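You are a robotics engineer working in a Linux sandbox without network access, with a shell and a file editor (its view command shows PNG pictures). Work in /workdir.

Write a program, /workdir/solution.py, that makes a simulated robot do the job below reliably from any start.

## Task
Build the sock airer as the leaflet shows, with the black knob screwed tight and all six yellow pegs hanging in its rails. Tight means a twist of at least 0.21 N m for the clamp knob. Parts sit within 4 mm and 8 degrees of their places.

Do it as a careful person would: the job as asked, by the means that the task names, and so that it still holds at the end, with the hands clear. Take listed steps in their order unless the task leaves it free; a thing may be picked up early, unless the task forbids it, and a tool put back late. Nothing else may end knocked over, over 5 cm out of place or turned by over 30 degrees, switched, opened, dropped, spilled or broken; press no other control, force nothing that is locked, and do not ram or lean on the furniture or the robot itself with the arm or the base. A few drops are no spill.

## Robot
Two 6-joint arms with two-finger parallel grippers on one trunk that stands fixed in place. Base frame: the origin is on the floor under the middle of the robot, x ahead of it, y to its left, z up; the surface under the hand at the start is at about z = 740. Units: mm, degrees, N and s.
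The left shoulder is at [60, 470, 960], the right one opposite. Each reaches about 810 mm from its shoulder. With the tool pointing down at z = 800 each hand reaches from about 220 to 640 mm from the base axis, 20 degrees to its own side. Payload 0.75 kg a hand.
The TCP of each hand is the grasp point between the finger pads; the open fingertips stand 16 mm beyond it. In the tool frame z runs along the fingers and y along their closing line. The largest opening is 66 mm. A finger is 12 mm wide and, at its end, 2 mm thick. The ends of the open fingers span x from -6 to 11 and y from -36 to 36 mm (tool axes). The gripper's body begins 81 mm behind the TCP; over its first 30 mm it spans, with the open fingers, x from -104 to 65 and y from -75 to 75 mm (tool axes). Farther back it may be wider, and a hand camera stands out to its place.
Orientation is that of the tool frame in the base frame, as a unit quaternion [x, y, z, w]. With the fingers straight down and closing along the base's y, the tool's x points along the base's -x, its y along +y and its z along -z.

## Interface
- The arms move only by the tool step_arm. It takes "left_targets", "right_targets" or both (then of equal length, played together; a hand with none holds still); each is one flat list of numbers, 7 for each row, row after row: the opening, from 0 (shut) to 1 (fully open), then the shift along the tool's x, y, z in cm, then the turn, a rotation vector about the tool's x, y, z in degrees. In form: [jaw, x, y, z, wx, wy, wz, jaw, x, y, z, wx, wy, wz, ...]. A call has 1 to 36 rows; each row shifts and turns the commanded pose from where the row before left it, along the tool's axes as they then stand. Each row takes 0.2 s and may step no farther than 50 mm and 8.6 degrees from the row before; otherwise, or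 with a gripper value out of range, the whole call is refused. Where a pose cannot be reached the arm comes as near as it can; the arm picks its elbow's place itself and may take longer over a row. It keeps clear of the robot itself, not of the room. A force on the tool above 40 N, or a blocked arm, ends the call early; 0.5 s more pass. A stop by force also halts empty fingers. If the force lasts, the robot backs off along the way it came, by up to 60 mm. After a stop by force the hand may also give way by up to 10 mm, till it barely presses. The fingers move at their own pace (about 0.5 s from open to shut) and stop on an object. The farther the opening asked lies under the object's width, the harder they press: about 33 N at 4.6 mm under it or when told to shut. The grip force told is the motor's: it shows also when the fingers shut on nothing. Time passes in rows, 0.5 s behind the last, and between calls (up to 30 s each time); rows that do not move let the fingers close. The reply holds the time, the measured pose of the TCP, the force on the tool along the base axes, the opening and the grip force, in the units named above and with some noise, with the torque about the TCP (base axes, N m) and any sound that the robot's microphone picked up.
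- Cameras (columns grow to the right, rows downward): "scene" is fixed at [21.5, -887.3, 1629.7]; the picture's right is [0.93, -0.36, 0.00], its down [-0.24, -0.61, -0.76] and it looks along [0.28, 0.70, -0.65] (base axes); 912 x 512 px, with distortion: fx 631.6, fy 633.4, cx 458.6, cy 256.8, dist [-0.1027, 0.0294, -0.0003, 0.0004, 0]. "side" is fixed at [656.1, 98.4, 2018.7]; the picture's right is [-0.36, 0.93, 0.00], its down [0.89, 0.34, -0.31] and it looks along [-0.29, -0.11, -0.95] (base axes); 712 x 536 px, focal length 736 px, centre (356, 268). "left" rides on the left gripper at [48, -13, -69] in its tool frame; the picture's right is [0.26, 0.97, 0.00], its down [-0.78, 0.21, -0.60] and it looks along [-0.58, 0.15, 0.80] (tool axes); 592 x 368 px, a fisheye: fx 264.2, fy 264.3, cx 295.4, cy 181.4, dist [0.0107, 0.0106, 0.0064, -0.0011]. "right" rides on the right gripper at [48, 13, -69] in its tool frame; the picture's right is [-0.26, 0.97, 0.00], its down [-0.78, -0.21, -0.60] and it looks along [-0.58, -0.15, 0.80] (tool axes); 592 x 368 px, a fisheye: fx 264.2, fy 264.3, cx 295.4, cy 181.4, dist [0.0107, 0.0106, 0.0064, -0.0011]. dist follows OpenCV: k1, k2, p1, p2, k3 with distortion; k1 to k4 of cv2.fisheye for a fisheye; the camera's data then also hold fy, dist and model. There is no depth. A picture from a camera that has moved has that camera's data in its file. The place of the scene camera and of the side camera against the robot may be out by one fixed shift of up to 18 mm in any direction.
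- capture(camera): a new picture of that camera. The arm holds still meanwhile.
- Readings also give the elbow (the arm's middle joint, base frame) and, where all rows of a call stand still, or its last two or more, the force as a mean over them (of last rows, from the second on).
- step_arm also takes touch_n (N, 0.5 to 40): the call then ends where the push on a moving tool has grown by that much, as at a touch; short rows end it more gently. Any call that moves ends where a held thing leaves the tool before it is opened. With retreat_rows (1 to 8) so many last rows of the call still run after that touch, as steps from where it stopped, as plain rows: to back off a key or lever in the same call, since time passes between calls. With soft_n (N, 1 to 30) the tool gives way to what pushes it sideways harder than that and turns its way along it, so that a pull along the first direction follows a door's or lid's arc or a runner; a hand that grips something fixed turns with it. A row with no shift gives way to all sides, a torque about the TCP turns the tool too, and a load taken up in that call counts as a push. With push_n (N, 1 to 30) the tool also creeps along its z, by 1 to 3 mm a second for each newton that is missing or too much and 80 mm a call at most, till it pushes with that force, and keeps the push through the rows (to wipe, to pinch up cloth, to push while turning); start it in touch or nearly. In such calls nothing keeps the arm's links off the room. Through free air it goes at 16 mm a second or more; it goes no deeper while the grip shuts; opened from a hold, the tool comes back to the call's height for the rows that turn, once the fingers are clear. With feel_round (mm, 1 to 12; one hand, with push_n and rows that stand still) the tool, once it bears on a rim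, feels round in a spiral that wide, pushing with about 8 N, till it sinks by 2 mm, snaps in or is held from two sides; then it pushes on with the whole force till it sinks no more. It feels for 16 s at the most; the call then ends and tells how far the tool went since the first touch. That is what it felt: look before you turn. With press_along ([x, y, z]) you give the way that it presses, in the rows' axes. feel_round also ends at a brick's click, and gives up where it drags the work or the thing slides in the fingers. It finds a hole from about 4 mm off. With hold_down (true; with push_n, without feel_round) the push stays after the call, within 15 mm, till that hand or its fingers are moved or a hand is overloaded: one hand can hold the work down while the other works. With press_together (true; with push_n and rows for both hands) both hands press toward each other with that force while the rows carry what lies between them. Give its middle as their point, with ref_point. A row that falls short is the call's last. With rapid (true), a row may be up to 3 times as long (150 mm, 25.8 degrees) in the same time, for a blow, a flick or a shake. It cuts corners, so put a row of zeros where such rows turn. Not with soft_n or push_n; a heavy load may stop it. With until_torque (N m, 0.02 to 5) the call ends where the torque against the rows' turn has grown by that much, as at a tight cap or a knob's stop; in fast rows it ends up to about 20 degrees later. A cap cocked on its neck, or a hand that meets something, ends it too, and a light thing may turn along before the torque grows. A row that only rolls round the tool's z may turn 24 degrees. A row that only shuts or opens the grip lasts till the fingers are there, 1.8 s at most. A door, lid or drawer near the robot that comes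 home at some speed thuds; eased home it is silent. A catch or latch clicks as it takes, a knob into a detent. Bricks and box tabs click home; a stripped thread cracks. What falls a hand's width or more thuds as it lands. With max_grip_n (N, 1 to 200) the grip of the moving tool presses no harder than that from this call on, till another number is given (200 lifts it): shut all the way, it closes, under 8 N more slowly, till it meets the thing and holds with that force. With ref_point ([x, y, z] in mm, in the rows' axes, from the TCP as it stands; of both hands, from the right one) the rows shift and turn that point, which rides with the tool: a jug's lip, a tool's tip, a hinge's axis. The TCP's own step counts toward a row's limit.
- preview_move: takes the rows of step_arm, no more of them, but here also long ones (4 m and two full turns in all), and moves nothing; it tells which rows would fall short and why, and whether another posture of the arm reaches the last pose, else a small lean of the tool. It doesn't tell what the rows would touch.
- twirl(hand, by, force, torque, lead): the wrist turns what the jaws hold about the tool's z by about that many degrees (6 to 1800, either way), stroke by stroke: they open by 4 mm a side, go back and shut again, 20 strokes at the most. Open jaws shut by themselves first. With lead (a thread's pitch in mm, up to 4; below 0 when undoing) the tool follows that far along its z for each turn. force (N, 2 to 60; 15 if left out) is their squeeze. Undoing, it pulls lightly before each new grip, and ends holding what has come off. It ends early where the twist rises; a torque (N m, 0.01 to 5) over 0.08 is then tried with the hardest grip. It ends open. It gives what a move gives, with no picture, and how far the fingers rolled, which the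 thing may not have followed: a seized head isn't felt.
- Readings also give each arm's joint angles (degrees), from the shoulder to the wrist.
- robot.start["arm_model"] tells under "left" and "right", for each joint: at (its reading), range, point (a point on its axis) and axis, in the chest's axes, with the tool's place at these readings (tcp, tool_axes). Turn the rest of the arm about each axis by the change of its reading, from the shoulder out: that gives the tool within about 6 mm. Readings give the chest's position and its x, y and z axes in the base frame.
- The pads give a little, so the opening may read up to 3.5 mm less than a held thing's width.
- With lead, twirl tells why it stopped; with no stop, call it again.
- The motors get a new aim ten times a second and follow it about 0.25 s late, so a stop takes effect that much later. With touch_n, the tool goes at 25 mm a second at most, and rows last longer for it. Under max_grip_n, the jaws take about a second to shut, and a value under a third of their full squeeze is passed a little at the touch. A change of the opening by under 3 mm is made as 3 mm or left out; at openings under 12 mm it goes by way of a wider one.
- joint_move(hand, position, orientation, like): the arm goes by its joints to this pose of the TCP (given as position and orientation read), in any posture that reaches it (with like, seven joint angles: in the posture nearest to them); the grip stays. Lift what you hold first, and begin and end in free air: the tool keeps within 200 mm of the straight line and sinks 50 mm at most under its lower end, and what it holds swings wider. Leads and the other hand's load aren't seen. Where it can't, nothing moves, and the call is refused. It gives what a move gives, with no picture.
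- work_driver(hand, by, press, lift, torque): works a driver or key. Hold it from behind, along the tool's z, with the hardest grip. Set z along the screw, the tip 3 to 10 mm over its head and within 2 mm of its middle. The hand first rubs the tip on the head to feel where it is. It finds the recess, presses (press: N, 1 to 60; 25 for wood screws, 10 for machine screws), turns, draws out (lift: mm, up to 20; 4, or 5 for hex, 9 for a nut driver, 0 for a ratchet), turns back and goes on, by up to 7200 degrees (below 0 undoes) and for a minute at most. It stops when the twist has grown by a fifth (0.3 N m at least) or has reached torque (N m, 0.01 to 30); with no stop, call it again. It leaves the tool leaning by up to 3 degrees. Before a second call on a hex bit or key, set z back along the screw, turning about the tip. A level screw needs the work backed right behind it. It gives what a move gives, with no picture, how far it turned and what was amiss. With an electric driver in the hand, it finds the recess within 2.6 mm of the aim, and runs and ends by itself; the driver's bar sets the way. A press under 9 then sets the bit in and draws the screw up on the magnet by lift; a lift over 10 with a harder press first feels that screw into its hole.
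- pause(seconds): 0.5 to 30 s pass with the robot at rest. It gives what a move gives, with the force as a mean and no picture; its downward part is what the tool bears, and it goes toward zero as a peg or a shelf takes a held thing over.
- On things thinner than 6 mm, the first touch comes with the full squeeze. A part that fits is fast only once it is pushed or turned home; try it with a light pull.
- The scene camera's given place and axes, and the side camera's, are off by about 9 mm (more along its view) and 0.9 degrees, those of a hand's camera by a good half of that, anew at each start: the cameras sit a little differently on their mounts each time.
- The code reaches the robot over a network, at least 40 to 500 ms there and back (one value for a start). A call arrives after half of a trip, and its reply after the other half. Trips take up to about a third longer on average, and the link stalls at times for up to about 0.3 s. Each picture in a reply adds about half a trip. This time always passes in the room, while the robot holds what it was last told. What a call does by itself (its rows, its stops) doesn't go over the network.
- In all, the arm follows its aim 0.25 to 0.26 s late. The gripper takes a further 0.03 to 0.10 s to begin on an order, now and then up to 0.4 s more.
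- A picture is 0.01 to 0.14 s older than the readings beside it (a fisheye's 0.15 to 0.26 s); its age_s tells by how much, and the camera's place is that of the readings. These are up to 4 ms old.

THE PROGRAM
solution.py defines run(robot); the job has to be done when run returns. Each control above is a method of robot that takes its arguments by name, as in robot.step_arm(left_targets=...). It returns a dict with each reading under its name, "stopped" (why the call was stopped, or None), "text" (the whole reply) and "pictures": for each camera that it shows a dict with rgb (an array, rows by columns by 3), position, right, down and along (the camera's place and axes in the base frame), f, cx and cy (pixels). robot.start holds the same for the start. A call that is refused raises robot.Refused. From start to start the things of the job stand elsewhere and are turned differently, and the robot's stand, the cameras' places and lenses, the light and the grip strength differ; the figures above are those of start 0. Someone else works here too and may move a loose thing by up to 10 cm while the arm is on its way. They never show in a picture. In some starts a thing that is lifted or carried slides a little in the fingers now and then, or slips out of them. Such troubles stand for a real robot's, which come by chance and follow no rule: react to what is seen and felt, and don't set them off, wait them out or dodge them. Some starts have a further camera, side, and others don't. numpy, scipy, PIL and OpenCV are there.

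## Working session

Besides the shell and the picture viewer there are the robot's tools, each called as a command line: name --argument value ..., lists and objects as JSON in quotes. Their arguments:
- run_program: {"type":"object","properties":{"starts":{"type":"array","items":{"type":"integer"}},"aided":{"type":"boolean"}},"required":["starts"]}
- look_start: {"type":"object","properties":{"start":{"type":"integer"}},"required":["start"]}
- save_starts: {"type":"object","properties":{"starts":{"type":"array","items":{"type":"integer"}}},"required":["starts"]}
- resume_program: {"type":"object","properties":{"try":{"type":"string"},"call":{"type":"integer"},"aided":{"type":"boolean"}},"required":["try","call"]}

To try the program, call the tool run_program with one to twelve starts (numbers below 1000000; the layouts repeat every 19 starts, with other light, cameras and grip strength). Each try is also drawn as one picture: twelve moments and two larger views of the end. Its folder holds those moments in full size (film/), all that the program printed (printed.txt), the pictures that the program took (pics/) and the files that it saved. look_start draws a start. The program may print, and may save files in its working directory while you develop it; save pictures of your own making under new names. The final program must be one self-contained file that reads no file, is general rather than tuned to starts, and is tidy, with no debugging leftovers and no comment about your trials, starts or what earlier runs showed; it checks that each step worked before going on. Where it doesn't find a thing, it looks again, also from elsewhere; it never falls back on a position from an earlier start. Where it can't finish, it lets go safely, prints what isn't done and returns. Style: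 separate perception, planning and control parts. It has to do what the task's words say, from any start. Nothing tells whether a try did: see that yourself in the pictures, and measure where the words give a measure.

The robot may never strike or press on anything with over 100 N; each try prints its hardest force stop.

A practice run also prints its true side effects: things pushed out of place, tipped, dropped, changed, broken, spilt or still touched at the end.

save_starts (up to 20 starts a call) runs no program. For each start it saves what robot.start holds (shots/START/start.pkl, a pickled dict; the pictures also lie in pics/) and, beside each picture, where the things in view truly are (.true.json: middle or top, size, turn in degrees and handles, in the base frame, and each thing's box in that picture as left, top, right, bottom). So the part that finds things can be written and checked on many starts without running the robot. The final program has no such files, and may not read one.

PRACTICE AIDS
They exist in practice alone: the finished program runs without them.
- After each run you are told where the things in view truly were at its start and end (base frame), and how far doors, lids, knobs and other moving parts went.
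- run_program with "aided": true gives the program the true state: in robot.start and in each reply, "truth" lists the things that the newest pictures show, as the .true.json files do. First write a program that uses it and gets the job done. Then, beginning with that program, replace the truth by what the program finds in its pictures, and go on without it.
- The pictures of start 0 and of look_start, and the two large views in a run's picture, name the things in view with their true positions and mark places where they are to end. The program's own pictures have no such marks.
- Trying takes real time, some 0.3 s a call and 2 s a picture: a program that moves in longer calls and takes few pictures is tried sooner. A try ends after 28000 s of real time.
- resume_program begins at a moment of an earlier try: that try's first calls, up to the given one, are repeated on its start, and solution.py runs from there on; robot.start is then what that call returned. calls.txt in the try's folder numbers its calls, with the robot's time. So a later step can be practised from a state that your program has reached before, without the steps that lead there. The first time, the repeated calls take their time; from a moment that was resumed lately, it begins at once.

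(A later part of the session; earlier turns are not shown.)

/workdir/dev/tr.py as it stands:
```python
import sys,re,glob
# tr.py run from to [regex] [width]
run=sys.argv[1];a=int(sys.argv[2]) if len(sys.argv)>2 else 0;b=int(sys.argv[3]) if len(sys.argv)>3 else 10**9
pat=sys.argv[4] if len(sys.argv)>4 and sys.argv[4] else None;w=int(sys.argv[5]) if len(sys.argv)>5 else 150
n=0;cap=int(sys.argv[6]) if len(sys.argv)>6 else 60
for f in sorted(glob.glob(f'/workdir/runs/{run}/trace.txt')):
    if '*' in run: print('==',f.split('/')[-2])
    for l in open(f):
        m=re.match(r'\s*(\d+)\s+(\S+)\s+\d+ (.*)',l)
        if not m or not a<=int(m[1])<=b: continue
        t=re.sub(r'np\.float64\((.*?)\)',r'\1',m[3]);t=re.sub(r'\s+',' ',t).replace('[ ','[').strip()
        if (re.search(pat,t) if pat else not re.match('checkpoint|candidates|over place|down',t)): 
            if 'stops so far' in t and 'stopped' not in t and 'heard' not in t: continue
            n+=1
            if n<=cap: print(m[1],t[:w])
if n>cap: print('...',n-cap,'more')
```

run_program --starts '[51,54,55,62,68,57,58,59,60]'

```text
start 51: the program ran to its end; ended at 1553 s after 619 calls; force stops 0; side effects: none; picture: runs/038_start51/film.png
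truly, at the start (base frame, mm): airer base middle [471.0, -1.0, 765.0], turned -6.0 degrees; airer post middle [509.0, -287.0, 847.0], turned -86.0 degrees; square hub middle [491.0, -147.0, 746.0], turned 7.0 degrees; white rail middle [469.0, 274.0, 749.0], turned 171.0 degrees; red rail middle [448.0, 123.0, 749.0], turned -11.0 degrees; sock peg middle [281.0, -178.0, 773.0], turned 112.0 degrees; sock peg middle [348.0, 188.0, 773.0], turned -114.0 degrees; sock peg middle [548.0, -208.0, 773.0], turned -164.0 degrees; sock peg middle [474.0, -218.0, 773.0], turned 175.0 degrees; sock peg middle [424.0, -230.0, 773.0], turned 59.0 degrees; sock peg middle [590.0, -284.0, 773.0], turned 51.0 degrees; round clamp disc middle [326.0, 14.0, 745.0], turned -136.0 degrees; clamp knob middle [321.0, -53.0, 751.0], turned -93.0 degrees; peg block middle [338.0, -178.0, 758.0], turned -88.0 degrees; post block middle [509.0, -287.0, 760.0], turned -86.0 degrees; roller cover middle [410.0, -415.0, 793.0], turned 90.0 degrees
truly, at the end (base frame, mm): airer base middle [325.0, 32.0, 765.0], turned -37.0 degrees; airer post middle [325.0, 31.0, 857.0], turned -127.0 degrees; square hub middle [325.0, 32.0, 912.0], turned -39.0 degrees; white rail middle [325.0, 32.0, 927.0], turned 51.0 degrees; red rail middle [325.0, 32.0, 927.0], turned 141.0 degrees; sock peg middle [254.0, -55.0, 919.0], turned -130.0 degrees; sock peg middle [396.0, 119.0, 919.0], turned -129.0 degrees; sock peg middle [286.0, -16.0, 919.0], turned -129.0 degrees; sock peg middle [259.0, 85.0, 919.0], turned 141.0 degrees; sock peg middle [392.0, -21.0, 919.0], turned 141.0 degrees; sock peg middle [365.0, 80.0, 919.0], turned 52.0 degrees; round clamp disc middle [325.0, 32.0, 941.0], turned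 135.0 degrees; clamp knob middle [325.0, 31.0, 957.0], turned -3.0 degrees; roller cover middle [410.0, -415.0, 793.0], turned 90.0 degrees; spool middle [380.0, -510.0, 781.0], turned 90.0 degrees; roller handle middle [490.0, -500.0, 831.0], turned -90.0 degrees
Trouble: a pose is out of reach
Trouble: a pose is out of reach
Trouble: a pose is out of reach
Trouble: a pose is out of reach
Trouble: a pose is out of reach
Trouble: there is no clear path
The airer is built.
cpu 170 MB 305 calls 619 t 1552.7

start 54: the program ran to its end; ended at 1565 s after 677 calls; force stops 0; side effects: none; picture: runs/038_start54/film.png
truly, at the start (base frame, mm): airer base middle [440.0, 13.0, 765.0], turned -92.0 degrees; airer post middle [494.0, -265.0, 847.0], turned -95.0 degrees; square hub middle [457.0, -147.0, 746.0], turned -5.0 degrees; white rail middle [418.0, 239.0, 749.0], turned -32.0 degrees; red rail middle [409.0, 117.0, 749.0], turned 0.0 degrees; sock peg middle [422.0, -303.0, 773.0], turned -86.0 degrees; sock peg middle [299.0, -193.0, 773.0], turned 67.0 degrees; sock peg middle [581.0, -287.0, 773.0], turned 75.0 degrees; sock peg middle [428.0, -260.0, 773.0], turned -72.0 degrees; sock peg middle [368.0, -340.0, 773.0], turned -174.0 degrees; sock peg middle [287.0, -62.0, 773.0], turned -105.0 degrees; round clamp disc middle [316.0, -1.0, 745.0], turned -67.0 degrees; clamp knob middle [550.0, 8.0, 751.0], turned -23.0 degrees; peg block middle [355.0, -195.0, 758.0], turned -90.0 degrees; post block middle [494.0, -265.0, 760.0], turned -95.0 degrees; roller cover middle [410.0, -415.0, 793.0], turned 90.0 degrees
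truly, at the end (base frame, mm): airer base middle [322.0, -52.0, 765.0], turned -109.0 degrees; airer post middle [322.0, -52.0, 857.0], turned -19.0 degrees; square hub middle [322.0, -52.0, 912.0], turned 68.0 degrees; white rail middle [322.0, -52.0, 927.0], turned 158.0 degrees; red rail middle [322.0, -52.0, 927.0], turned -111.0 degrees; sock peg middle [218.0, -10.0, 919.0], turned 158.0 degrees; sock peg middle [353.0, 28.0, 919.0], turned -112.0 degrees; sock peg middle [425.0, -93.0, 919.0], turned -22.0 degrees; sock peg middle [265.0, -29.0, 919.0], turned -20.0 degrees; sock peg middle [380.0, -75.0, 919.0], turned 156.0 degrees; sock peg middle [290.0, -131.0, 919.0], turned 69.0 degrees; round clamp disc middle [322.0, -52.0, 941.0], turned 32.0 degrees; clamp knob middle [322.0, -52.0, 957.0], turned -47.0 degrees; spool middle [380.0, -510.0, 781.0], turned 90.0 degrees; roller cover middle [410.0, -415.0, 793.0], turned 90.0 degrees; roller handle middle [490.0, -500.0, 831.0], turned -90.0 degrees
Trouble: the red rail is stuck above its seat
Trouble: a pose is out of reach
Trouble: a pose is out of reach
Trouble: a pose is out of reach
Trouble: a pose is out of reach
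Trouble: a pose is out of reach
The airer is built.
cpu 172 MB 301 calls 677 t 1565.1

start 55: the program ran to its end; ended at 1525 s after 638 calls; force stops 0; side effects: none; picture: runs/038_start55/film.png
truly, at the start (base frame, mm): airer base middle [472.0, 13.0, 765.0], turned -87.0 degrees; airer post middle [502.0, -246.0, 847.0], turned -93.0 degrees; square hub middle [521.0, -143.0, 746.0], turned 52.0 degrees; white rail middle [413.0, 181.0, 749.0], turned 3.0 degrees; red rail middle [443.0, 115.0, 749.0], turned 0.0 degrees; sock peg middle [389.0, -329.0, 773.0], turned -64.0 degrees; sock peg middle [454.0, -111.0, 773.0], turned 62.0 degrees; sock peg middle [304.0, 94.0, 773.0], turned -53.0 degrees; sock peg middle [327.0, -310.0, 773.0], turned 73.0 degrees; sock peg middle [292.0, -85.0, 773.0], turned -116.0 degrees; sock peg middle [472.0, -367.0, 773.0], turned -1.0 degrees; round clamp disc middle [439.0, 277.0, 745.0], turned 80.0 degrees; clamp knob middle [324.0, 1.0, 751.0], turned -27.0 degrees; peg block middle [355.0, -195.0, 758.0], turned -90.0 degrees; post block middle [502.0, -246.0, 760.0], turned -93.0 degrees; roller cover middle [410.0, -415.0, 793.0], turned 90.0 degrees
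truly, at the end (base frame, mm): airer base middle [336.0, -34.0, 765.0], turned -107.0 degrees; airer post middle [336.0, -34.0, 857.0], turned -17.0 degrees; square hub middle [336.0, -34.0, 912.0], turned 71.0 degrees; white rail middle [336.0, -34.0, 927.0], turned -20.0 degrees; red rail middle [336.0, -34.0, 927.0], turned -111.0 degrees; sock peg middle [441.0, -73.0, 919.0], turned -20.0 degrees; sock peg middle [395.0, -56.0, 919.0], turned -21.0 degrees; sock peg middle [278.0, -12.0, 919.0], turned 160.0 degrees; sock peg middle [231.0, 6.0, 919.0], turned -21.0 degrees; sock peg middle [367.0, 45.0, 919.0], turned 67.0 degrees; sock peg middle [306.0, -113.0, 919.0], turned 70.0 degrees; round clamp disc middle [336.0, -34.0, 941.0], turned 148.0 degrees; clamp knob middle [336.0, -34.0, 957.0], turned -32.0 degrees; roller cover middle [410.0, -415.0, 793.0], turned 90.0 degrees; spool middle [380.0, -510.0, 781.0], turned 90.0 degrees; roller handle middle [490.0, -500.0, 831.0], turned -90.0 degrees
Trouble: the knob is not where it was
Trouble: no way to take the peg
The airer is built.
cpu 156 MB 303 calls 638 t 1524.9

start 62: the program ran to its end; ended at 1467 s after 608 calls; force stops 0; side effects: none; picture: runs/038_start62/film.png
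truly, at the start (base frame, mm): airer base middle [484.0, 68.0, 765.0], turned -86.0 degrees; airer post middle [496.0, -212.0, 847.0], turned -79.0 degrees; square hub middle [510.0, -87.0, 746.0], turned -51.0 degrees; white rail middle [402.0, 287.0, 749.0], turned 158.0 degrees; red rail middle [459.0, 186.0, 749.0], turned 1.0 degrees; sock peg middle [380.0, -307.0, 773.0], turned 68.0 degrees; sock peg middle [289.0, 66.0, 773.0], turned -58.0 degrees; sock peg middle [301.0, 7.0, 773.0], turned -23.0 degrees; sock peg middle [675.0, -187.0, 773.0], turned 0.0 degrees; sock peg middle [438.0, -120.0, 773.0], turned -117.0 degrees; sock peg middle [410.0, -41.0, 773.0], turned -25.0 degrees; round clamp disc middle [359.0, 106.0, 745.0], turned 98.0 degrees; clamp knob middle [355.0, 24.0, 751.0], turned 84.0 degrees; peg block middle [355.0, -145.0, 758.0], turned -90.0 degrees; leaflet middle [687.0, 82.0, 873.0], turned -92.0 degrees; post block middle [496.0, -212.0, 760.0], turned -79.0 degrees
truly, at the end (base frame, mm): airer base middle [325.0, 42.0, 765.0], turned -121.0 degrees; airer post middle [325.0, 42.0, 857.0], turned -121.0 degrees; square hub middle [325.0, 42.0, 912.0], turned -33.0 degrees; white rail middle [325.0, 42.0, 927.0], turned -124.0 degrees; red rail middle [325.0, 42.0, 927.0], turned 147.0 degrees; sock peg middle [290.0, -10.0, 919.0], turned -121.0 degrees; sock peg middle [387.0, 135.0, 919.0], turned 56.0 degrees; sock peg middle [254.0, 88.0, 919.0], turned 146.0 degrees; sock peg middle [396.0, -5.0, 919.0], turned 147.0 degrees; sock peg middle [262.0, -52.0, 919.0], turned -123.0 degrees; sock peg middle [359.0, 94.0, 919.0], turned -123.0 degrees; round clamp disc middle [325.0, 42.0, 941.0], turned -77.0 degrees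; clamp knob middle [325.0, 42.0, 957.0], turned 44.0 degrees; spool middle [380.0, -460.0, 781.0], turned 90.0 degrees; roller cover middle [410.0, -365.0, 793.0], turned 90.0 degrees; roller handle middle [490.0, -450.0, 831.0], turned -90.0 degrees
The airer is built.
cpu 127 MB 295 calls 608 t 1466.4

start 68: the program ran to its end; ended at 1596 s after 667 calls; force stops 0; side effects: none; picture: runs/038_start68/film.png
truly, at the start (base frame, mm): airer base middle [450.0, 112.0, 765.0], turned -96.0 degrees; airer post middle [499.0, -129.0, 847.0], turned -96.0 degrees; square hub middle [504.0, -27.0, 746.0], turned -4.0 degrees; white rail middle [417.0, 310.0, 749.0], turned -15.0 degrees; red rail middle [436.0, 226.0, 749.0], turned 2.0 degrees; sock peg middle [488.0, -208.0, 773.0], turned -53.0 degrees; sock peg middle [428.0, -23.0, 773.0], turned 51.0 degrees; sock peg middle [585.0, -255.0, 773.0], turned -114.0 degrees; sock peg middle [294.0, 20.0, 773.0], turned 150.0 degrees; sock peg middle [583.0, -162.0, 773.0], turned 101.0 degrees; sock peg middle [279.0, -134.0, 773.0], turned 111.0 degrees; round clamp disc middle [309.0, 84.0, 745.0], turned 90.0 degrees; clamp knob middle [476.0, -262.0, 751.0], turned -50.0 degrees; peg block middle [355.0, -95.0, 758.0], turned -90.0 degrees; roller cover middle [410.0, -315.0, 793.0], turned 90.0 degrees; post block middle [499.0, -129.0, 760.0], turned -96.0 degrees
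truly, at the end (base frame, mm): airer base middle [322.0, 61.0, 765.0], turned -122.0 degrees; airer post middle [322.0, 61.0, 857.0], turned -122.0 degrees; square hub middle [322.0, 61.0, 912.0], turned -33.0 degrees; white rail middle [322.0, 61.0, 927.0], turned 57.0 degrees; red rail middle [322.0, 61.0, 927.0], turned 147.0 degrees; sock peg middle [261.0, -33.0, 919.0], turned -123.0 degrees; sock peg middle [383.0, 154.0, 919.0], turned 57.0 degrees; sock peg middle [288.0, 9.0, 919.0], turned -124.0 degrees; sock peg middle [356.0, 112.0, 919.0], turned -124.0 degrees; sock peg middle [393.0, 14.0, 919.0], turned 147.0 degrees; sock peg middle [251.0, 107.0, 919.0], turned 147.0 degrees; round clamp disc middle [322.0, 61.0, 941.0], turned 78.0 degrees; clamp knob middle [322.0, 61.0, 957.0], turned 94.0 degrees; spool middle [380.0, -410.0, 781.0], turned 90.0 degrees; end cap middle [330.0, -500.0, 748.0], turned 90.0 degrees; roller handle middle [490.0, -400.0, 831.0], turned -90.0 degrees
truly, parts that move: light switch rocker turns from -7 (shut) to 7 (open) degrees: 7 at the start, 7 to 7 on the way, 7 at the end
Trouble: a pose is out of reach
Trouble: a pose is out of reach
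Trouble: a pose is out of reach
Trouble: a pose is out of reach
Trouble: a pose is out of reach
Trouble: the disc is not where it was
The airer is built.
cpu 167 MB 302 calls 667 t 1596.2

start 57: the program ran to its end; ended at 1380 s after 598 calls; force stops 0; side effects: none; picture: runs/038_start57/film.png
truly, at the start (base frame, mm): airer base middle [483.0, -6.0, 765.0], turned -94.0 degrees; airer post middle [531.0, -289.0, 847.0], turned -109.0 degrees; square hub middle [476.0, -168.0, 746.0], turned -4.0 degrees; white rail middle [432.0, 264.0, 749.0], turned 161.0 degrees; red rail middle [457.0, 134.0, 749.0], turned 12.0 degrees; sock peg middle [541.0, -114.0, 773.0], turned -82.0 degrees; sock peg middle [288.0, -167.0, 773.0], turned -146.0 degrees; sock peg middle [299.0, -294.0, 773.0], turned -83.0 degrees; sock peg middle [364.0, -334.0, 773.0], turned 34.0 degrees; sock peg middle [382.0, -64.0, 773.0], turned -85.0 degrees; sock peg middle [437.0, -349.0, 773.0], turned 142.0 degrees; round clamp disc middle [351.0, 58.0, 745.0], turned 87.0 degrees; clamp knob middle [311.0, -52.0, 751.0], turned -94.0 degrees; peg block middle [355.0, -195.0, 758.0], turned -90.0 degrees; post block middle [531.0, -289.0, 760.0], turned -109.0 degrees; roller cover middle [410.0, -415.0, 793.0], turned 90.0 degrees
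truly, at the end (base frame, mm): airer base middle [317.0, -55.0, 765.0], turned -120.0 degrees; airer post middle [317.0, -55.0, 857.0], turned 150.0 degrees; square hub middle [317.0, -55.0, 912.0], turned -33.0 degrees; white rail middle [317.0, -55.0, 927.0], turned 147.0 degrees; red rail middle [317.0, -55.0, 927.0], turned -122.0 degrees; sock peg middle [361.0, 17.0, 919.0], turned -122.0 degrees; sock peg middle [223.0, 6.0, 919.0], turned -33.0 degrees; sock peg middle [410.0, -115.0, 919.0], turned -32.0 degrees; sock peg middle [265.0, -21.0, 919.0], turned -33.0 degrees; sock peg middle [272.0, -126.0, 919.0], turned 58.0 degrees; sock peg middle [368.0, -88.0, 919.0], turned 147.0 degrees; round clamp disc middle [316.0, -55.0, 941.0], turned 97.0 degrees; clamp knob middle [317.0, -55.0, 957.0], turned 56.0 degrees; roller cover middle [410.0, -415.0, 793.0], turned 90.0 degrees; spool middle [380.0, -510.0, 781.0], turned 90.0 degrees; roller handle middle [490.0, -500.0, 831.0], turned -90.0 degrees
Trouble: a pose is out of reach
Trouble: a pose is out of reach
Trouble: a pose is out of reach
Trouble: a pose is out of reach
The airer is built.
cpu 144 MB 299 calls 598 t 1379.7

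start 58: the program ran to its end; ended at 1319 s after 570 calls; force stops 0; side effects: none; picture: runs/038_start58/film.png
truly, at the start (base frame, mm): airer base middle [451.0, 7.0, 765.0], turned 104.0 degrees; airer post middle [492.0, -251.0, 847.0], turned -93.0 degrees; square hub middle [535.0, -144.0, 746.0], turned -98.0 degrees; white rail middle [429.0, 192.0, 749.0], turned 6.0 degrees; red rail middle [440.0, 130.0, 749.0], turned 1.0 degrees; sock peg middle [533.0, -321.0, 773.0], turned -81.0 degrees; sock peg middle [476.0, -120.0, 773.0], turned -164.0 degrees; sock peg middle [488.0, -338.0, 773.0], turned 172.0 degrees; sock peg middle [334.0, -377.0, 773.0], turned 53.0 degrees; sock peg middle [364.0, -328.0, 773.0], turned 141.0 degrees; sock peg middle [663.0, -248.0, 773.0], turned -23.0 degrees; round clamp disc middle [309.0, 61.0, 745.0], turned 69.0 degrees; clamp knob middle [307.0, -81.0, 751.0], turned -63.0 degrees; peg block middle [355.0, -195.0, 758.0], turned -90.0 degrees; roller cover middle [410.0, -415.0, 793.0], turned 90.0 degrees; post block middle [492.0, -251.0, 760.0], turned -93.0 degrees
truly, at the end (base frame, mm): airer base middle [333.0, -49.0, 765.0], turned 70.0 degrees; airer post middle [333.0, -49.0, 857.0], turned -20.0 degrees; square hub middle [333.0, -49.0, 912.0], turned -22.0 degrees; white rail middle [333.0, -49.0, 927.0], turned -22.0 degrees; red rail middle [333.0, -49.0, 927.0], turned -113.0 degrees; sock peg middle [367.0, 29.0, 919.0], turned -113.0 degrees; sock peg middle [390.0, -72.0, 919.0], turned 158.0 degrees; sock peg middle [230.0, -6.0, 919.0], turned 158.0 degrees; sock peg middle [275.0, -25.0, 919.0], turned -22.0 degrees; sock peg middle [300.0, -127.0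, 919.0], turned -113.0 degrees; sock peg middle [436.0, -91.0, 919.0], turned -22.0 degrees; round clamp disc middle [333.0, -49.0, 941.0], turned -22.0 degrees; clamp knob middle [333.0, -49.0, 957.0], turned -119.0 degrees; roller cover middle [410.0, -415.0, 793.0], turned 90.0 degrees; spool middle [380.0, -510.0, 781.0], turned 90.0 degrees; roller handle middle [490.0, -500.0, 831.0], turned -90.0 degrees
The airer is built.
cpu 111 MB 295 calls 570 t 1318.6

start 59: the program ran to its end; ended at 1710 s after 664 calls; force stops 0; side effects: none; picture: runs/038_start59/film.png
truly, at the start (base frame, mm): airer base middle [467.0, 68.0, 765.0], turned 174.0 degrees; airer post middle [465.0, -212.0, 847.0], turned -110.0 degrees; square hub middle [454.0, -61.0, 746.0], turned 78.0 degrees; white rail middle [453.0, 297.0, 749.0], turned 35.0 degrees; red rail middle [440.0, 180.0, 749.0], turned 1.0 degrees; sock peg middle [525.0, -128.0, 773.0], turned 135.0 degrees; sock peg middle [284.0, -161.0, 773.0], turned -93.0 degrees; sock peg middle [379.0, -248.0, 773.0], turned -54.0 degrees; sock peg middle [287.0, -102.0, 773.0], turned 61.0 degrees; sock peg middle [495.0, -343.0, 773.0], turned 6.0 degrees; sock peg middle [552.0, -44.0, 773.0], turned 7.0 degrees; round clamp disc middle [329.0, 118.0, 745.0], turned 78.0 degrees; clamp knob middle [343.0, -1.0, 751.0], turned -156.0 degrees; peg block middle [355.0, -145.0, 758.0], turned -90.0 degrees; post block middle [465.0, -213.0, 760.0], turned -110.0 degrees; roller cover middle [410.0, -365.0, 793.0], turned 90.0 degrees
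truly, at the end (base frame, mm): airer base middle [316.0, 44.0, 765.0], turned 146.0 degrees; airer post middle [316.0, 44.0, 857.0], turned -34.0 degrees; square hub middle [316.0, 44.0, 912.0], turned 144.0 degrees; white rail middle [316.0, 44.0, 927.0], turned -126.0 degrees; red rail middle [316.0, 44.0, 927.0], turned 144.0 degrees; sock peg middle [382.0, 133.0, 919.0], turned -127.0 degrees; sock peg middle [250.0, -46.0, 919.0], turned 53.0 degrees; sock peg middle [279.0, -6.0, 919.0], turned -126.0 degrees; sock peg middle [247.0, 94.0, 919.0], turned 144.0 degrees; sock peg middle [385.0, -6.0, 919.0], turned 145.0 degrees; sock peg middle [353.0, 94.0, 919.0], turned 53.0 degrees; round clamp disc middle [316.0, 44.0, 941.0], turned 34.0 degrees; clamp knob middle [316.0, 44.0, 957.0], turned -151.0 degrees; spool middle [380.0, -460.0, 781.0], turned 90.0 degrees; roller cover middle [410.0, -365.0, 793.0], turned 90.0 degrees; roller handle middle [490.0, -450.0, 831.0], turned -90.0 degrees
truly, parts that move: light switch rocker turns from -7 (shut) to 7 (open) degrees: 7 at the start, 7 to 7 on the way, 7 at the end
Trouble: a pose is out of reach
Trouble: a pose is out of reach
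Trouble: a pose is out of reach
Trouble: a pose is out of reach
Trouble: a pose is out of reach
Trouble: the disc is not where it was
The airer is built.
cpu 168 MB 302 calls 664 t 1710.0

start 60: the program ran to its end; ended at 1992 s after 862 calls; force stops 0; side effects: none; picture: runs/038_start60/film.png
truly, at the start (base frame, mm): airer base middle [426.0, 10.0, 765.0], turned 92.0 degrees; airer post middle [533.0, -236.0, 847.0], turned -96.0 degrees; square hub middle [537.0, -127.0, 746.0], turned 165.0 degrees; white rail middle [397.0, 201.0, 749.0], turned 6.0 degrees; red rail middle [447.0, 131.0, 749.0], turned -6.0 degrees; sock peg middle [409.0, -98.0, 773.0], turned 165.0 degrees; sock peg middle [650.0, -305.0, 773.0], turned -59.0 degrees; sock peg middle [553.0, -56.0, 773.0], turned 38.0 degrees; sock peg middle [408.0, -331.0, 773.0], turned -72.0 degrees; sock peg middle [310.0, 45.0, 773.0], turned -124.0 degrees; sock peg middle [303.0, -55.0, 773.0], turned 163.0 degrees; round clamp disc middle [485.0, 309.0, 745.0], turned -96.0 degrees; clamp knob middle [451.0, -247.0, 751.0], turned 172.0 degrees; peg block middle [355.0, -195.0, 758.0], turned -90.0 degrees; roller cover middle [410.0, -415.0, 793.0], turned 90.0 degrees; post block middle [533.0, -236.0, 760.0], turned -96.0 degrees
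truly, at the end (base frame, mm): airer base middle [324.0, 39.0, 765.0], turned 57.0 degrees; airer post middle [324.0, 39.0, 857.0], turned -33.0 degrees; square hub middle [324.0, 39.0, 912.0], turned 145.0 degrees; white rail middle [324.0, 39.0, 927.0], turned -125.0 degrees; red rail middle [324.0, 39.0, 927.0], turned 145.0 degrees; sock peg middle [288.0, -11.0, 919.0], turned 56.0 degrees; sock peg middle [393.0, -10.0, 919.0], turned -35.0 degrees; sock peg middle [360.0, 89.0, 919.0], turned 54.0 degrees; sock peg middle [259.0, -52.0, 919.0], turned 55.0 degrees; sock peg middle [389.0, 130.0, 919.0], turned -125.0 degrees; sock peg middle [255.0, 88.0, 919.0], turned -35.0 degrees; round clamp disc middle [324.0, 39.0, 941.0], turned -85.0 degrees; clamp knob middle [324.0, 39.0, 957.0], turned -137.0 degrees; roller cover middle [410.0, -415.0, 793.0], turned 90.0 degrees; spool middle [380.0, -510.0, 781.0], turned 90.0 degrees; roller handle middle [490.0, -500.0, 831.0], turned -90.0 degrees
Trouble: the hub has slipped out of the fingers
Trouble: the airer is not where it was
Trouble: a pose is out of reach
Trouble: a pose is out of reach
Trouble: a pose is out of reach
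Trouble: a pose is out of reach
Trouble: a pose is out of reach
Trouble: a pose is out of reach
The airer is built.
cpu 224 MB 307 calls 862 t 1991.8
```

```bash
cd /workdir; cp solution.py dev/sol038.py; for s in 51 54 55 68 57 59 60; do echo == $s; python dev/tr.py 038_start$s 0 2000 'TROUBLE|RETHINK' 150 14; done
```

```text
== 51
201 RETHINK the red rail lies differently
246 TROUBLE a pose is out of reach ['step', 'add_part', 'seat', 'insert', 'find_notch', 'hover', 'approach', 'follow']
246 TROUBLE clearing a pose is out of reach
246 TROUBLE clearing a pose is out of reach
246 TROUBLE clearing a pose is out of reach
248 TROUBLE clearing a pose is out of reach
248 TROUBLE clearing there is no clear path
== 54
237 TROUBLE the red rail is stuck above its seat ['step', 'add_part', 'seat', 'insert']
307 TROUBLE a pose is out of reach ['step', 'add_part', 'seat', 'insert', 'find_notch', 'hover', 'approach', 'follow']
307 TROUBLE clearing a pose is out of reach
307 TROUBLE clearing a pose is out of reach
307 TROUBLE clearing a pose is out of reach
309 TROUBLE clearing a pose is out of reach
== 55
69 TROUBLE the knob is not where it was ['step', 'place_base', 'set_aside', 'relay', 'put_down', 'look_at']
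549 RETHINK there is little room
549 RETHINK there is little room
549 RETHINK there is little room
549 TROUBLE no way to take the peg ['step', 'add_part', 'free']
== 68
247 TROUBLE a pose is out of reach ['step', 'add_part', 'seat', 'insert', 'find_notch', 'hover', 'approach', 'follow']
247 TROUBLE clearing a pose is out of reach
247 TROUBLE clearing a pose is out of reach
247 TROUBLE clearing a pose is out of reach
249 TROUBLE clearing a pose is out of reach
288 TROUBLE the disc is not where it was ['step', 'add_part', 'seat', 'pick', 'grip', 'look_at']
== 57
189 RETHINK the red rail lies differently
231 TROUBLE a pose is out of reach ['step', 'add_part', 'seat', 'insert', 'find_notch', 'hover', 'approach', 'follow']
231 TROUBLE clearing a pose is out of reach
231 TROUBLE clearing a pose is out of reach
231 TROUBLE clearing a pose is out of reach
== 59
246 TROUBLE a pose is out of reach ['step', 'add_part', 'seat', 'insert', 'find_notch', 'hover', 'approach', 'follow']
246 TROUBLE clearing a pose is out of reach
246 TROUBLE clearing a pose is out of reach
246 TROUBLE clearing a pose is out of reach
248 TROUBLE clearing a pose is out of reach
288 TROUBLE the disc is not where it was ['step', 'add_part', 'seat', 'pick', 'grip', 'look_at']
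== 60
153 TROUBLE the hub has slipped out of the fingers ['step', 'add_part', 'seat', 'insert', 'look_past_load', 'travel_to', 'follow', 'play', 'check_hold']
281 TROUBLE the airer is not where it was ['step', 'add_part', 'seat', 'insert', 'find_notch', 'watch_tower']
377 TROUBLE a pose is out of reach ['step', 'add_part', 'seat', 'insert', 'find_notch', 'hover', 'approach', 'follow']
470 TROUBLE a pose is out of reach ['step', 'add_part', 'seat', 'insert', 'find_notch', 'hover', 'approach', 'follow']
470 TROUBLE clearing a pose is out of reach
470 TROUBLE clearing a pose is out of reach
470 TROUBLE clearing a pose is out of reach
472 TROUBLE clearing a pose is out of reach
```

```bash
cd /workdir; cat src/g_control.py
```

```text
# ======================================================================================
# Control: one arm
# ======================================================================================

TAP = 0.65  # Degrees by which the shoulder leads when it presses lightly.


class Trouble(Exception):
    """A step did not go as planned, and the table has to be looked over again."""


class Rethink(Exception):
    """A step was broken off because things are known to be other than planned."""


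class Arm:
    """Sends an arm its rows, keeps track of the commanded pose and makes up for the joints' lag."""

    def __init__(self, robot, side):
        self.robot, self.side, self.model = robot, side, ArmModel(side)
        self.jaw = 1.0
        self.load = self.grasp = self.origin = None
        self.drift = np.eye(4)
        self.lag_found = np.zeros((2, 6))
        self.rising = np.full(6, 0.5)
        self.read(robot.start)
        self.first_picture = robot.start["pictures"][side]
        self.camera_mount = inverse(self.reading) @ camera_pose(self.first_picture)
        self.take_over(self.joints)

    def read(self, reply):
        """Takes the readings from a reply; the tool's pose refines the rounded joint angles."""
        self.reading = pose_of(Rotation.from_quat(reply[self.side + "_orientation"]).as_matrix(), reply[self.side + "_position"])
        angles = np.delete(reply[self.side + "_joint angles"], 2) * (MIRROR if self.side == "left" else 1)
        here, *moved = link_frames(SHOULDERS[self.side], angles + np.eye(7, 6, -1) * 0.03)[2]
        misfit, *slopes = to_twist(inverse(here) @ np.array([self.reading, *moved])) / np.repeat([0.15, 0.08], 3)
        slopes = np.array(slopes)
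        self.joints = angles + 0.03 * np.linalg.solve(slopes @ slopes.T + np.eye(6), slopes @ misfit)
        self.opening = reply[self.side + "_width"]
        self.force = np.array(reply[self.side + "_ft_force"])
        self.torque = np.array(reply[self.side + "_torque"])
        return reply

    def tool(self):
        """Where the tool is, with the drift from the model that the last picture showed."""
        return self.drift @ self.model.tool(self.joints)

    def take_over(self, command):
        """Sets the commanded pose anew, so that the rows to come start from a known one."""
        pose = link_frames(SHOULDERS[self.side], command)[2]
        self.read(self.robot.joint_move(hand=self.side, position=pose[:3, 3].tolist(),
                                        orientation=Rotation.from_matrix(pose[:3, :3]).as_quat().tolist()))
        self.command = command

    def relax(self):
        """Commands the arm to stay where it is, pressing on nothing."""
        self.rising[:] = 0.5
        self.take_over(self.joints + self.lags(self.joints, 0.5))

    def lags(self, joints, rising):
        """How far each joint's command must lead it; `rising` is 1 as its angle rises, 0 as it falls."""
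        reach = length(link_frames(np.zeros(3), joints)[1][:2, 3])
        down, up = self.lag_found + [[-0.15, 0.1 - 0.0056 * reach, -0.7, -0.2, -0.4, -0.2],
                                     [0.15, 0.7 - 0.0021 * reach, 0.3, 0.2, 0.15, 0.2]]
        return down + (up - down) * rising

    def play(self, commands, **options):
        """Plays joint commands, one for each row. Returns why they were stopped, or None."""
        for first in range(0, len(commands), 36):
            chunk = np.array([self.command, *commands[first:first + 36]])
            poses = link_frames(SHOULDERS[self.side], chunk)[2]
            steps = to_twist(inverse(poses[:-1]) @ poses[1:]) * [0.1, 0.1, 0.1, 1, 1, 1]
            rows = np.insert(steps, 0, self.jaw, axis=1).round(6).ravel().tolist()
            reply = self.read(self.robot.step_arm(**{self.side + "_targets": rows}, **options))
            self.command = chunk[-1]
            if reply["stopped"] or "push_n" in options:
                self.relax()
            self.check_hold()
            if reply["stopped"]:
                return reply["stopped"]
        return None

    def check_hold(self):
        """Tells by the opening whether the load is gone, or has slid till the fingers caught a thinner part of it."""
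        if self.load and self.opening < 4:
            kind, self.load = self.load.kind, None
            raise Trouble(f"the {kind} has slipped out of the fingers")
        if self.load and self.opening < self.grasp.width - 5:
            self.grasp = self.grasp._replace(width=self.opening)
            raise Trouble(f"the {self.load.kind} has slid in the fingers")

    def follow(self, path, pace=35.0, learn=True, **options):
        """Moves through the joint angles of a path, by at most `pace` mm a row, easing in at its end.

        What the joints fall short by is added to their lags; `learn` may also name single joints for that.
        """
        corners = np.array([self.joints, *path])
        if joint_margin(corners[1:]).min() < -6:
            raise Trouble("a pose is out of reach")
        passed = np.append(0, np.cumsum(travel(corners[:-1], corners[1:]) + 1e-6))
        marks, step = [passed[-1]], min(pace, 3.0)
        while marks[0] > step:
            marks.insert(0, marks[0] - step)
            step = min(pace, 1.8 * step)
        marks = np.union1d(marks, passed[1:]) if len(path) < 6 else np.array(marks)
        wanted = np.stack([np.interp(marks, passed, column) for column in corners.T], 1)
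        commands, turned = [self.command], self.joints.copy()
        for joints in wanted:
            moved = np.abs(joints - turned) > 0.04
            self.rising = np.where(moved, joints > turned, self.rising)
            turned = np.where(moved, joints, turned)
            commands += small_steps(commands[-1], joints + self.lags(joints, self.rising))
        stopped = self.play(commands[1:], **options)
        if not stopped and self.force[2] < 22:
            short = 0.8 * learn * np.clip(corners[-1] - self.joints, -0.8, 0.8)
            self.lag_found = np.clip(self.lag_found + short * [self.rising == 0, self.rising == 1], -1.1, 1.1)
        return stopped

    def glide(self, *goals, pace=8.0, **options):
        """Moves the tool along straight lines through the poses."""
        poses = inverse(self.drift) @ np.array([self.tool(), *goals])
        return self.follow(np.concatenate([straight_path(self.model, a, b) for a, b in zip(poses, poses[1:])]), pace, **options)

    def approach(self, start, goal):
        """Comes to the goal by way of `start`, with every joint taking a run-up from one side.

        The same approach falls short in the same way, so a second one is more exact than the first.
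        """
        first, last = self.model.joints(inverse(self.drift) @ np.array([start, goal]))
        run_up = np.where(first - last > -0.2, 1, -1) * np.maximum(np.abs(first - last), 0.6)
        return self.follow([last + run_up, last], 8.0)

    def swings(self, point):
        """For each base axis, the turns of waist, shoulder and wrist pitch that move a point of the tool 1 mm along it.

        Also the turns that roll the tool by a degree and leave that point in place.
        """
        used = np.eye(6)[[0, 1, 4, 5]]
        here, *moved = carry(self.model.tool(self.joints + [0 * used[0], *used]), point[None])[:, 0]
        swings = np.linalg.solve(np.array(moved[:3]) - here, used[:3])
        return swings, used[3] - (moved[3] - here) @ swings

    def tap(self, joints, ease):
        """Presses down lightly with the shoulder, aims the other joints at some angles, and tells whether the hand sank.

        Waist and wrist are too soft to drag anything; with `ease` the shoulder lets up first, so that they can follow.
        """
        is_shoulder, before = np.arange(6) == 1, self.joints[1]
        self.rising = np.where(is_shoulder, 1.0, 0.5)
        pressing = np.where(is_shoulder, before + TAP, joints) + self.lags(joints, self.rising)
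        eased = np.where(is_shoulder, before + self.lags(joints, 0.3), pressing)
        unhindered(self.play([eased] * (3 if ease else 0) + [pressing] * 2))
        return self.joints[1] - before > TAP / 3.5

    def roll(self, angle, pace, **options):
        """Turns the last joint alone to an angle, by `pace` degrees a row."""
        goal = np.append(self.command[:5], angle)
        return self.play(np.linspace(self.command, goal, int(abs(angle - self.command[5]) / pace) + 2)[1:], **options)

    def set_opening(self, opening, **options):
        self.jaw = float(np.clip(opening / 66, 0, 1))
        self.play([self.command] * 2, **options)

    def look(self):
        picture = self.robot.capture(camera=self.side)["pictures"][self.side]
        joints = solve_joints(SHOULDERS[self.side], camera_pose(picture) @ inverse(self.camera_mount))
        return View(picture, self.model, joints, self.opening)

    def imagine(self, joints):
        """A view that tells what would be in sight at other joint angles."""
        view = View(self.first_picture, self.model, joints, self.opening)
        if self.load:
            view.hidden |= view.covered_by(Thing(self.load.kind, view.tool @ self.load.pose).hulls())
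        return view


def camera_pose(picture):
    axes = np.array([picture["right"], picture["down"], picture["along"]]).T
    return pose_of(Rotation.from_matrix(axes).as_matrix(), picture["position"])


def small_steps(start, goal):
    """Joint commands from one to another, close enough together for single rows."""
    distance, angle = gap(*link_frames(np.zeros(3), np.array([start, goal]))[2])
    return list(np.linspace(start, goal, int(max(distance / 42, angle / 7.5)) + 2)[1:])
```

```bash
cd /workdir; python dev/tr.py 038_start51 232 250 '.' 190 40; python dev/tr.py 038_start60 268 282 '.' 190 30
```

```text
232 load red rail 0.72 [-0.26 0.1 0.17 0.12 3.23 -0.3 ]
232 watch 429.00 0.81 [0.8 -0.12 1.07] [58.39 59.14 60.17 58.79] [v045]
232 hover [0.3 1.85 4.85 0.32 -3.9 0.71]
234 load red rail 0.57 [1.7 -0.01 -0.54 0. 4.09 -0.14]
234 watch 517.00 0.84 [1.3 -0.42 1.16] [58.72 59.48 60.51 59.21] [v046]
234 hover [2.76 2.43 3.95 -0.05 -4.43 0.28]
235 hover [-1.49 -2.87 2.57 -0.27 -0.07 -0.45]
236 hover [-0.01 0.57 1.88 -0.12 -0.03 -0.19]
238 load red rail 0.61 [-1.76 -0.08 -0.12 0.1 11.46 0.49]
238 watch 521.00 0.79 [-0.11 -0.76 1.08] [59.33 60.08 61.11 59.96] [v047]
238 notch 1 [3.18 0.11 12.48 0.02 -9.81 -0.97] [2.4 -3.7 10.9]
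240 load red rail 0.66 [-0.23 -0.04 0.32 0.3 -0.1 -0.15]
240 watch 580.00 0.73 [0.39 0.34 0.62] [58.78 59.53 60.56 59.68] [v048]
240 hover [0.07 1.99 -3.05 0.25 -1.14 0.67]
242 load red rail 0.65 [-0.06 -0.03 0.06 0.13 0.11 -0.09]
242 watch 576.00 0.75 [0.1 0.68 0.86] [58.23 58.98 60.01 58.99] [v049]
242 hover [-0.75 1.46 0.09 -0.8 0. 0.69]
243 hover [1.27 2.05 2.54 0.12 -0.52 0.01]
244 hover [1.28 1.52 2.48 0.01 -0.29 0.39]
246 load red rail 0.61 [-0.79 0.07 -0.13 -0.67 7.52 0.11]
246 watch 568.00 0.61 [0.56 0.88 0.01] [58.27 59.02 60.05 59.04] [v050]
246 notch 2 [2.61 0.55 10.24 -1.45 -7.08 0.61] [6.3 -4.5 13.9]
246 TROUBLE a pose is out of reach ['step', 'add_part', 'seat', 'insert', 'find_notch', 'hover', 'approach', 'follow']
246 checkpoint 246
246 TROUBLE clearing a pose is out of reach
246 TROUBLE clearing a pose is out of reach
246 TROUBLE clearing a pose is out of reach
248 TROUBLE clearing a pose is out of reach
248 TROUBLE clearing there is no clear path
269 load red rail 0.56 [-0.1 0.05 0.12 0.1 -0.08 0.04]
269 watch 494.00 0.68 [0.77 -0.06 0.12] [61.95 62.09 61.26 62.73] [v047]
269 hover [-0.65 -1.51 -0.62 0.76 -0.3 -0.54]
270 hover [-0.24 -1.03 0.53 0.13 0.01 0.31]
271 hover [0.32 0.14 0.22 -0.12 -0.1 -0.26]
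273 load red rail 0.55 [-0.8 -0.01 0.17 0.1 4.99 -0.25]
273 watch 486.00 0.67 [0.26 -0.51 0.21] [61.85 62. 61.16 62.61] [v048]
273 notch 1 [0.69 0.59 6.89 -0.59 5.69 0.9 ] [2.4 -4.6 7.2]
275 load red rail 0.57 [0.07 0.09 0.15 -0.04 2.4 0.08]
275 watch 417.00 0.74 [0.41 -1.78 0.57] [61.15 61.29 60.46 61.74] [v049]
275 hover [-1.71 -0.19 4.06 -0.4 2.4 0.93]
277 load red rail 0.55 [0.44 -0.18 -0.86 0.28 0.6 -0.1 ]
277 watch 429.00 0.77 [-0.08 0.54 -0.08] [61.5 61.64 60.81 62.17] [v050]
277 hover [-0.71 -0.54 0.89 1.02 0.39 -0.25]
278 hover [-1.41 -0.9 0.89 0.16 0.19 0.21]
279 hover [-0.22 -1.43 3.61 0.13 0.34 0.02]
281 load red rail 0.38 [-0.85 0.15 6.72 -0.34 28.33 -0.19]
281 watch 385.00 0.31 [-0.06 -0.17 -0.75] [61.5 61.64 60.81 62.17] [v051]
281 TROUBLE the airer is not where it was ['step', 'add_part', 'seat', 'insert', 'find_notch', 'watch_tower']
281 checkpoint 281
```

```bash
cd /workdir; for s in 51 54 55 62 68 57 58 59 60; do echo == $s; awk '/direct red rail/{f=1} /direct disc/{f=0} f' runs/038_start$s/trace.txt | grep -E 'RESULT|notch|lowered|SEATED|sunk' | grep -v TROUBLE | sed -E 's/^ *([0-9]+) +[0-9.]+ +[0-9]+ /\1 /; s/ +/ /g' | cut -c1-100 | head -9; done
```

```text
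== 51
220 sunk [-0.22 -0.76 -7.49 0.3 0.09 0.15] [ 0.4 -1.9 3.9] 
222 sunk [ -0.28 -1.66 -12.23 -0.21 -0.19 -0.29] [ 0.2 -3.5 7.1] 
222 RESULT red rail 4 0 True left [-64. 23. 78. 5. 76. 144.] 
230 notch 0 [ 3.04 -0.34 12.67 0.22 -10.51 -0.46] [ 2.4 -4.7 11.7] 
238 notch 1 [ 3.18 0.11 12.48 0.02 -9.81 -0.97] [ 2.4 -3.7 10.9] 
246 notch 2 [ 2.61 0.55 10.24 -1.45 -7.08 0.61] [ 6.3 -4.5 13.9] 
== 54
191 sunk [ 1.34 -1.76 -7.75 0.04 -0.26 0.19] [ 2.2 -2.1 4. ] 
193 sunk [ 1.12 -0.77 -13.05 -0.38 -0.02 -0.75] [-4.1 4.7 1.4] 
193 RESULT red rail 4 0 True left [-53. 33. 65. -20. 71. 60.] 
201 notch 0 [ 1.66 -0.03 9.63 -0.61 -0.59 0.71] [0.5 1.4 7.3] 
209 notch 1 [ 1.51 1.43 10.05 -0.49 -2.95 -0.03] [ 3.9 -4. 11.4] 
217 notch 2 [ 0.4 -3.65 10.69 0.93 -3.4 -0.02] [ 3.4 -4.3 11.4] 
224 notch 3 [ 2.1 -1.32 9.61 0.5 -2.39 -0.5 ] [ 3.7 -4.4 15.2] 
232 notch 4 [-0.47 -6.68 11. 1.02 -5.45 6.79] [ 6.7 -8.4 14. ] 
233 lowered [ 1.9 -1.29 10. 0.91 -0.92 -0.31] [-9.6 18.4 4.3] 
== 55
238 sunk [ 0.11 -0.19 -6.12 0.21 -0.05 -0. ] [ 2.7 -1.9 3.8] 
240 sunk [ -0.45 -0.42 -11.81 -0.33 0.19 0.05] [-0.3 0.4 2.2] 
240 RESULT red rail 4 0 True left [-54. 30. 69. -15. 67. 61.] 
248 notch 0 [ -0.23 6.82 20.55 2.03 -11.2 -1.4 ] [ 5.6 -4. 15.2] 
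256 notch 1 [-0.21 -0.09 11.07 2.62 -6.87 2.78] [ 1. -0.4 13.8] 
263 notch 2 [ 1.77 -0.59 15.21 0.83 -1.63 -0.28] [ 9.2 -16. 7.7] 
271 notch 3 [-0.03 0.89 9.46 0.76 -0.28 1.61] [ 8.3 -10.2 4.2] 
279 notch 4 [-1.02 0.18 8.89 0.25 -1.04 -1.74] [ 9.9 -15.8 5.4] 
280 lowered [-0.6 1.14 -1.51 0.15 -0.13 0.13] [-1.1 3.4 11.7] 
== 62
234 sunk [ 1.13 1.14 -6.26 0.05 -0.03 -0.19] [ 1.2 -2.7 3.3] 
236 sunk [ -0.09 -0.14 -12.27 -0.61 0.02 -0.03] [-0.2 -0.6 1.8] 
236 RESULT red rail 4 0 True left [-61. 28. 73. 12. 65. 145.] 
244 notch 0 [ 1.74 -0.56 8.36 -0.59 -5.25 0. ] [ 4.1 -4.6 10. ] 
252 notch 1 [ -0.32 -1.34 13.05 -0.5 -12.1 -1.7 ] [-1.3 4.1 8. ] 
260 notch 2 [-0.92 -2.59 11.53 -0.11 1.49 1.7 ] [ 2.8 -0.3 21.5] 
267 notch 3 [-0.58 0.86 11.63 0.34 1.51 0.28] [-0.9 0.6 20.5] 
275 notch 4 [ 0.03 -0.93 11.55 0.7 0.94 0.23] [-1.6 2.2 19.7] 
276 lowered [-4.01 -0.46 12.06 0.78 1.32 0.39] [-4.3 15.3 20.4] 
== 68
229 sunk [ 1.16 2.26 -7.37 0.08 -0.02 0.12] [ 1. -0.5 2.2] 
231 sunk [ 1.35 0.21 -11.86 0.51 -0.17 0.06] [ 0.8 -2.5 3.3] 
231 RESULT red rail 4 0 True left [-61. 21. 83. 2. 76. -34.] 
239 notch 0 [-2.95 -1.03 21.48 0.71 15.19 -0.12] [ 3. -0.4 14.5] 
247 notch 1 [-1.37 7.58 22.5 2.09 16.23 -4.71] [ 7.2 -9.2 18.2] 
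== 57
205 sunk [ 0.88 -0.72 -8.11 0.05 -0.05 0.2 ] [ 2.1 -3. 3.7] 
207 sunk [ 0.64 -1.96 -18.83 -1.22 0.21 -0.1 ] [-4.5 5.5 -0.8] 
207 RESULT red rail 4 0 True left [-53. 39. 54. -22. 81. 70.] 
215 notch 0 [ -4.43 -2.92 16.48 2.08 -10.82 0.57] [ 2.8 -3.4 7.8] 
223 notch 1 [ 1.29 1.57 13.12 -0.79 -11.05 3.24] [ 8.4 -7.1 14.7] 
231 notch 2 [ 2.91 -2.73 9.7 0.92 -6.62 -5.74] [ 1.3 -1.5 3.6] 
286 sunk [ 1.67 1.45 -9.99 -0.35 -0.39 -0.31] [1.9 1.8 2.9] 
288 sunk [ 0.27 0.21 -14.52 -0.25 -0. 0.06] [ 0.3 -0.1 3.4] 
288 RESULT red rail 4 0 True right [60. 23. 77. -3. 84. 1.] 
== 58
223 sunk [ 1.55 -0.38 -5.07 -0.48 0.42 -0.58] [ 2.1 -2.7 2.9] 
225 sunk [ 0.42 0.03 -11.4 -0.05 -0.37 -0.17] [ 8.9 -11.8 0.6] 
225 RESULT red rail 4 0 True left [-51. 31. 67. -23. 69. 57.] 
233 notch 0 [ 5.47 -1.33 18.32 0.76 -13.71 -0.62] [ 2.7 -2.8 11. ] 
241 notch 1 [ 1.46 0.19 0.11 -0.27 -0.6 1.46] [ 2.4 -3.5 7.8] 
242 lowered [ 1.16 -0.63 -0.27 0.18 -0.02 -0.09] [-7.4 11.6 0.2] 
246 SEATED red rail 0.87 0.74 [v052]
== 59
228 sunk [ 0.29 0.23 -9.36 -0.24 -0.22 0.15] [-0.8 0.8 1.7] 
230 sunk [ -0.01 -0.96 -13.5 -1.29 0.29 0.1 ] [ 5.9 -10.4 4.9] 
230 RESULT red rail 4 0 True left [-59. 24. 76. -5. 79. 149.] 
238 notch 0 [-1.15 -1.11 21.57 -0.21 18.59 2.65] [ 2.3 0.3 25.3] 
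246 notch 1 [-2.35 -0.21 22.48 0.13 17.55 3.14] [-8.6 14.8 17.1] 
== 60
259 sunk [ 0.98 0.95 -8.09 0.07 0.24 0.05] [-0.2 -1.6 3.5] 
261 sunk [ 0.83 1.13 -12.57 0.27 0.03 0.28] [-1.6 1. 3.8] 
261 RESULT red rail 4 0 True left [-60. 23. 79. -4. 78. 143.] 
265 notch 0 [-0.72 0.26 7.31 -0.15 5.87 0.49] [ 1.9 -3. 6.9] 
273 notch 1 [ 0.69 0.59 6.89 -0.59 5.69 0.9 ] [ 2.4 -4.6 7.2] 
347 sunk [ 0.25 -0.98 -6.79 -0.28 0.26 0.03] [ 1.3 -1.5 3.4] 
349 sunk [ 0. -1.83 -13.13 -0.51 0.31 0.07] [ 1.1 -0.9 3.2] 
349 RESULT red rail 4 0 True left [-68. 12. 100. 24. 47. -58.] 
357 notch 0 [-0.19 -0.67 8.41 -1.39 -1.63 -0.68] [ 1.7 -1.2 8.3] 
```

```bash
cd /workdir; for r in runs/03[47]_*; do awk '/direct red rail/{f=1} /direct disc/{f=0} f' $r/trace.txt | grep -E 'lowered|SEATED' | sed -E 's/^ *([0-9]+) +[0-9.]+ +[0-9]+ /\1 /; s/ +/ /g' | cut -c1-90 | head -2 | tr '\n' ' '; echo ${r:5}; done
```

```text
034_start29
244 lowered [-1.95 1.28 4.58 0.47 0.73 0.19] [ 0.4 -3.9 12.1]  248 SEATED red rail -0.03 0.84 [v050] 034_start30
211 lowered [ 2.01 1.14 4.44 0.31 -0.75 0.08] [ 7. -4.9 16.9]  215 SEATED red rail 0.45 0.63 [v044] 034_start36
200 lowered [-3.46 0.42 4.52 -0.17 0.87 -0.04] [ 5.9 -5.7 13.4]  204 SEATED red rail 0.19 0.67 [v047] 034_start37
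236 lowered [-2.36 0.54 4.95 0.07 0.67 -0.18] [ 1.7 -4.7 16.1]  240 SEATED red rail -0.20 0.74 [v047] 034_start40
191 lowered [ 4.27 -0. 8.19 0.14 -1.09 -0.19] [ 1.3 -1.6 8.7]  195 SEATED red rail 0.22 0.72 [v041] 034_start42
233 lowered [-2.67 0.88 4.86 0.31 0.91 0.09] [ 1.4 -0.3 8. ]  237 SEATED red rail -0.43 0.77 [v049] 034_start43
308 lowered [-1.15 0.07 4.64 0.04 1.11 -0.35] [1.6 0.2 7.1]  312 SEATED red rail 0.14 0.72 [v061] 034_start48
034_start49
275 lowered [ 2.48 -0.77 5.36 0.02 -0.68 -0.16] [ 1.8 0.7 10.7]  279 SEATED red rail 0.00 0.80 [v056] 037_start29
371 lowered [-0.36 2.51 4.41 0.31 0.25 -0.15] [ 1.6 -5.3 13.4]  375 SEATED red rail -0.45 0.17 [v064] 037_start30
270 lowered [ 1.48 -2.38 0.78 -0.5 -0.22 0.2 ] [ 2.2 -4.6 11.1]  274 SEATED red rail 0.18 0.79 [v047] 037_start49
231 lowered [-1.59 1.92 6.01 0.33 0.58 0.01] [ 2. -4.9 17.1]  235 SEATED red rail 0.11 0.76 [v047] 037_start50
211 lowered [ 2.47 -3.33 13.32 -0.85 -1.72 0.27] [-0.1 -1.1 14.5]  215 SEATED red rail -0.33 0.79 [v043] 037_start51
238 lowered [-2.43 1.86 5.29 0.54 0.85 -0.04] [ 1.6 0.7 10. ]  242 SEATED red rail -0.02 0.61 [v048] 037_start53
281 lowered [ 1.99 -0.28 4.65 0.68 -0.79 -0.14] [ 0.9 -0.7 8.7]  285 SEATED red rail 0.21 0.73 [v047] 037_start54
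240 lowered [ 1.78 4.16 5.39 0.46 -0.92 0.14] [ 5.6 -6.5 13.2]  244 SEATED red rail 15.79 0.32 [v043] 037_start55
192 lowered [-2.72 -1.41 8.09 -0.57 1.31 -0.23] [ 4.2 -2.9 11.6]  196 SEATED red rail 0.73 0.67 [v040] 037_start56
```

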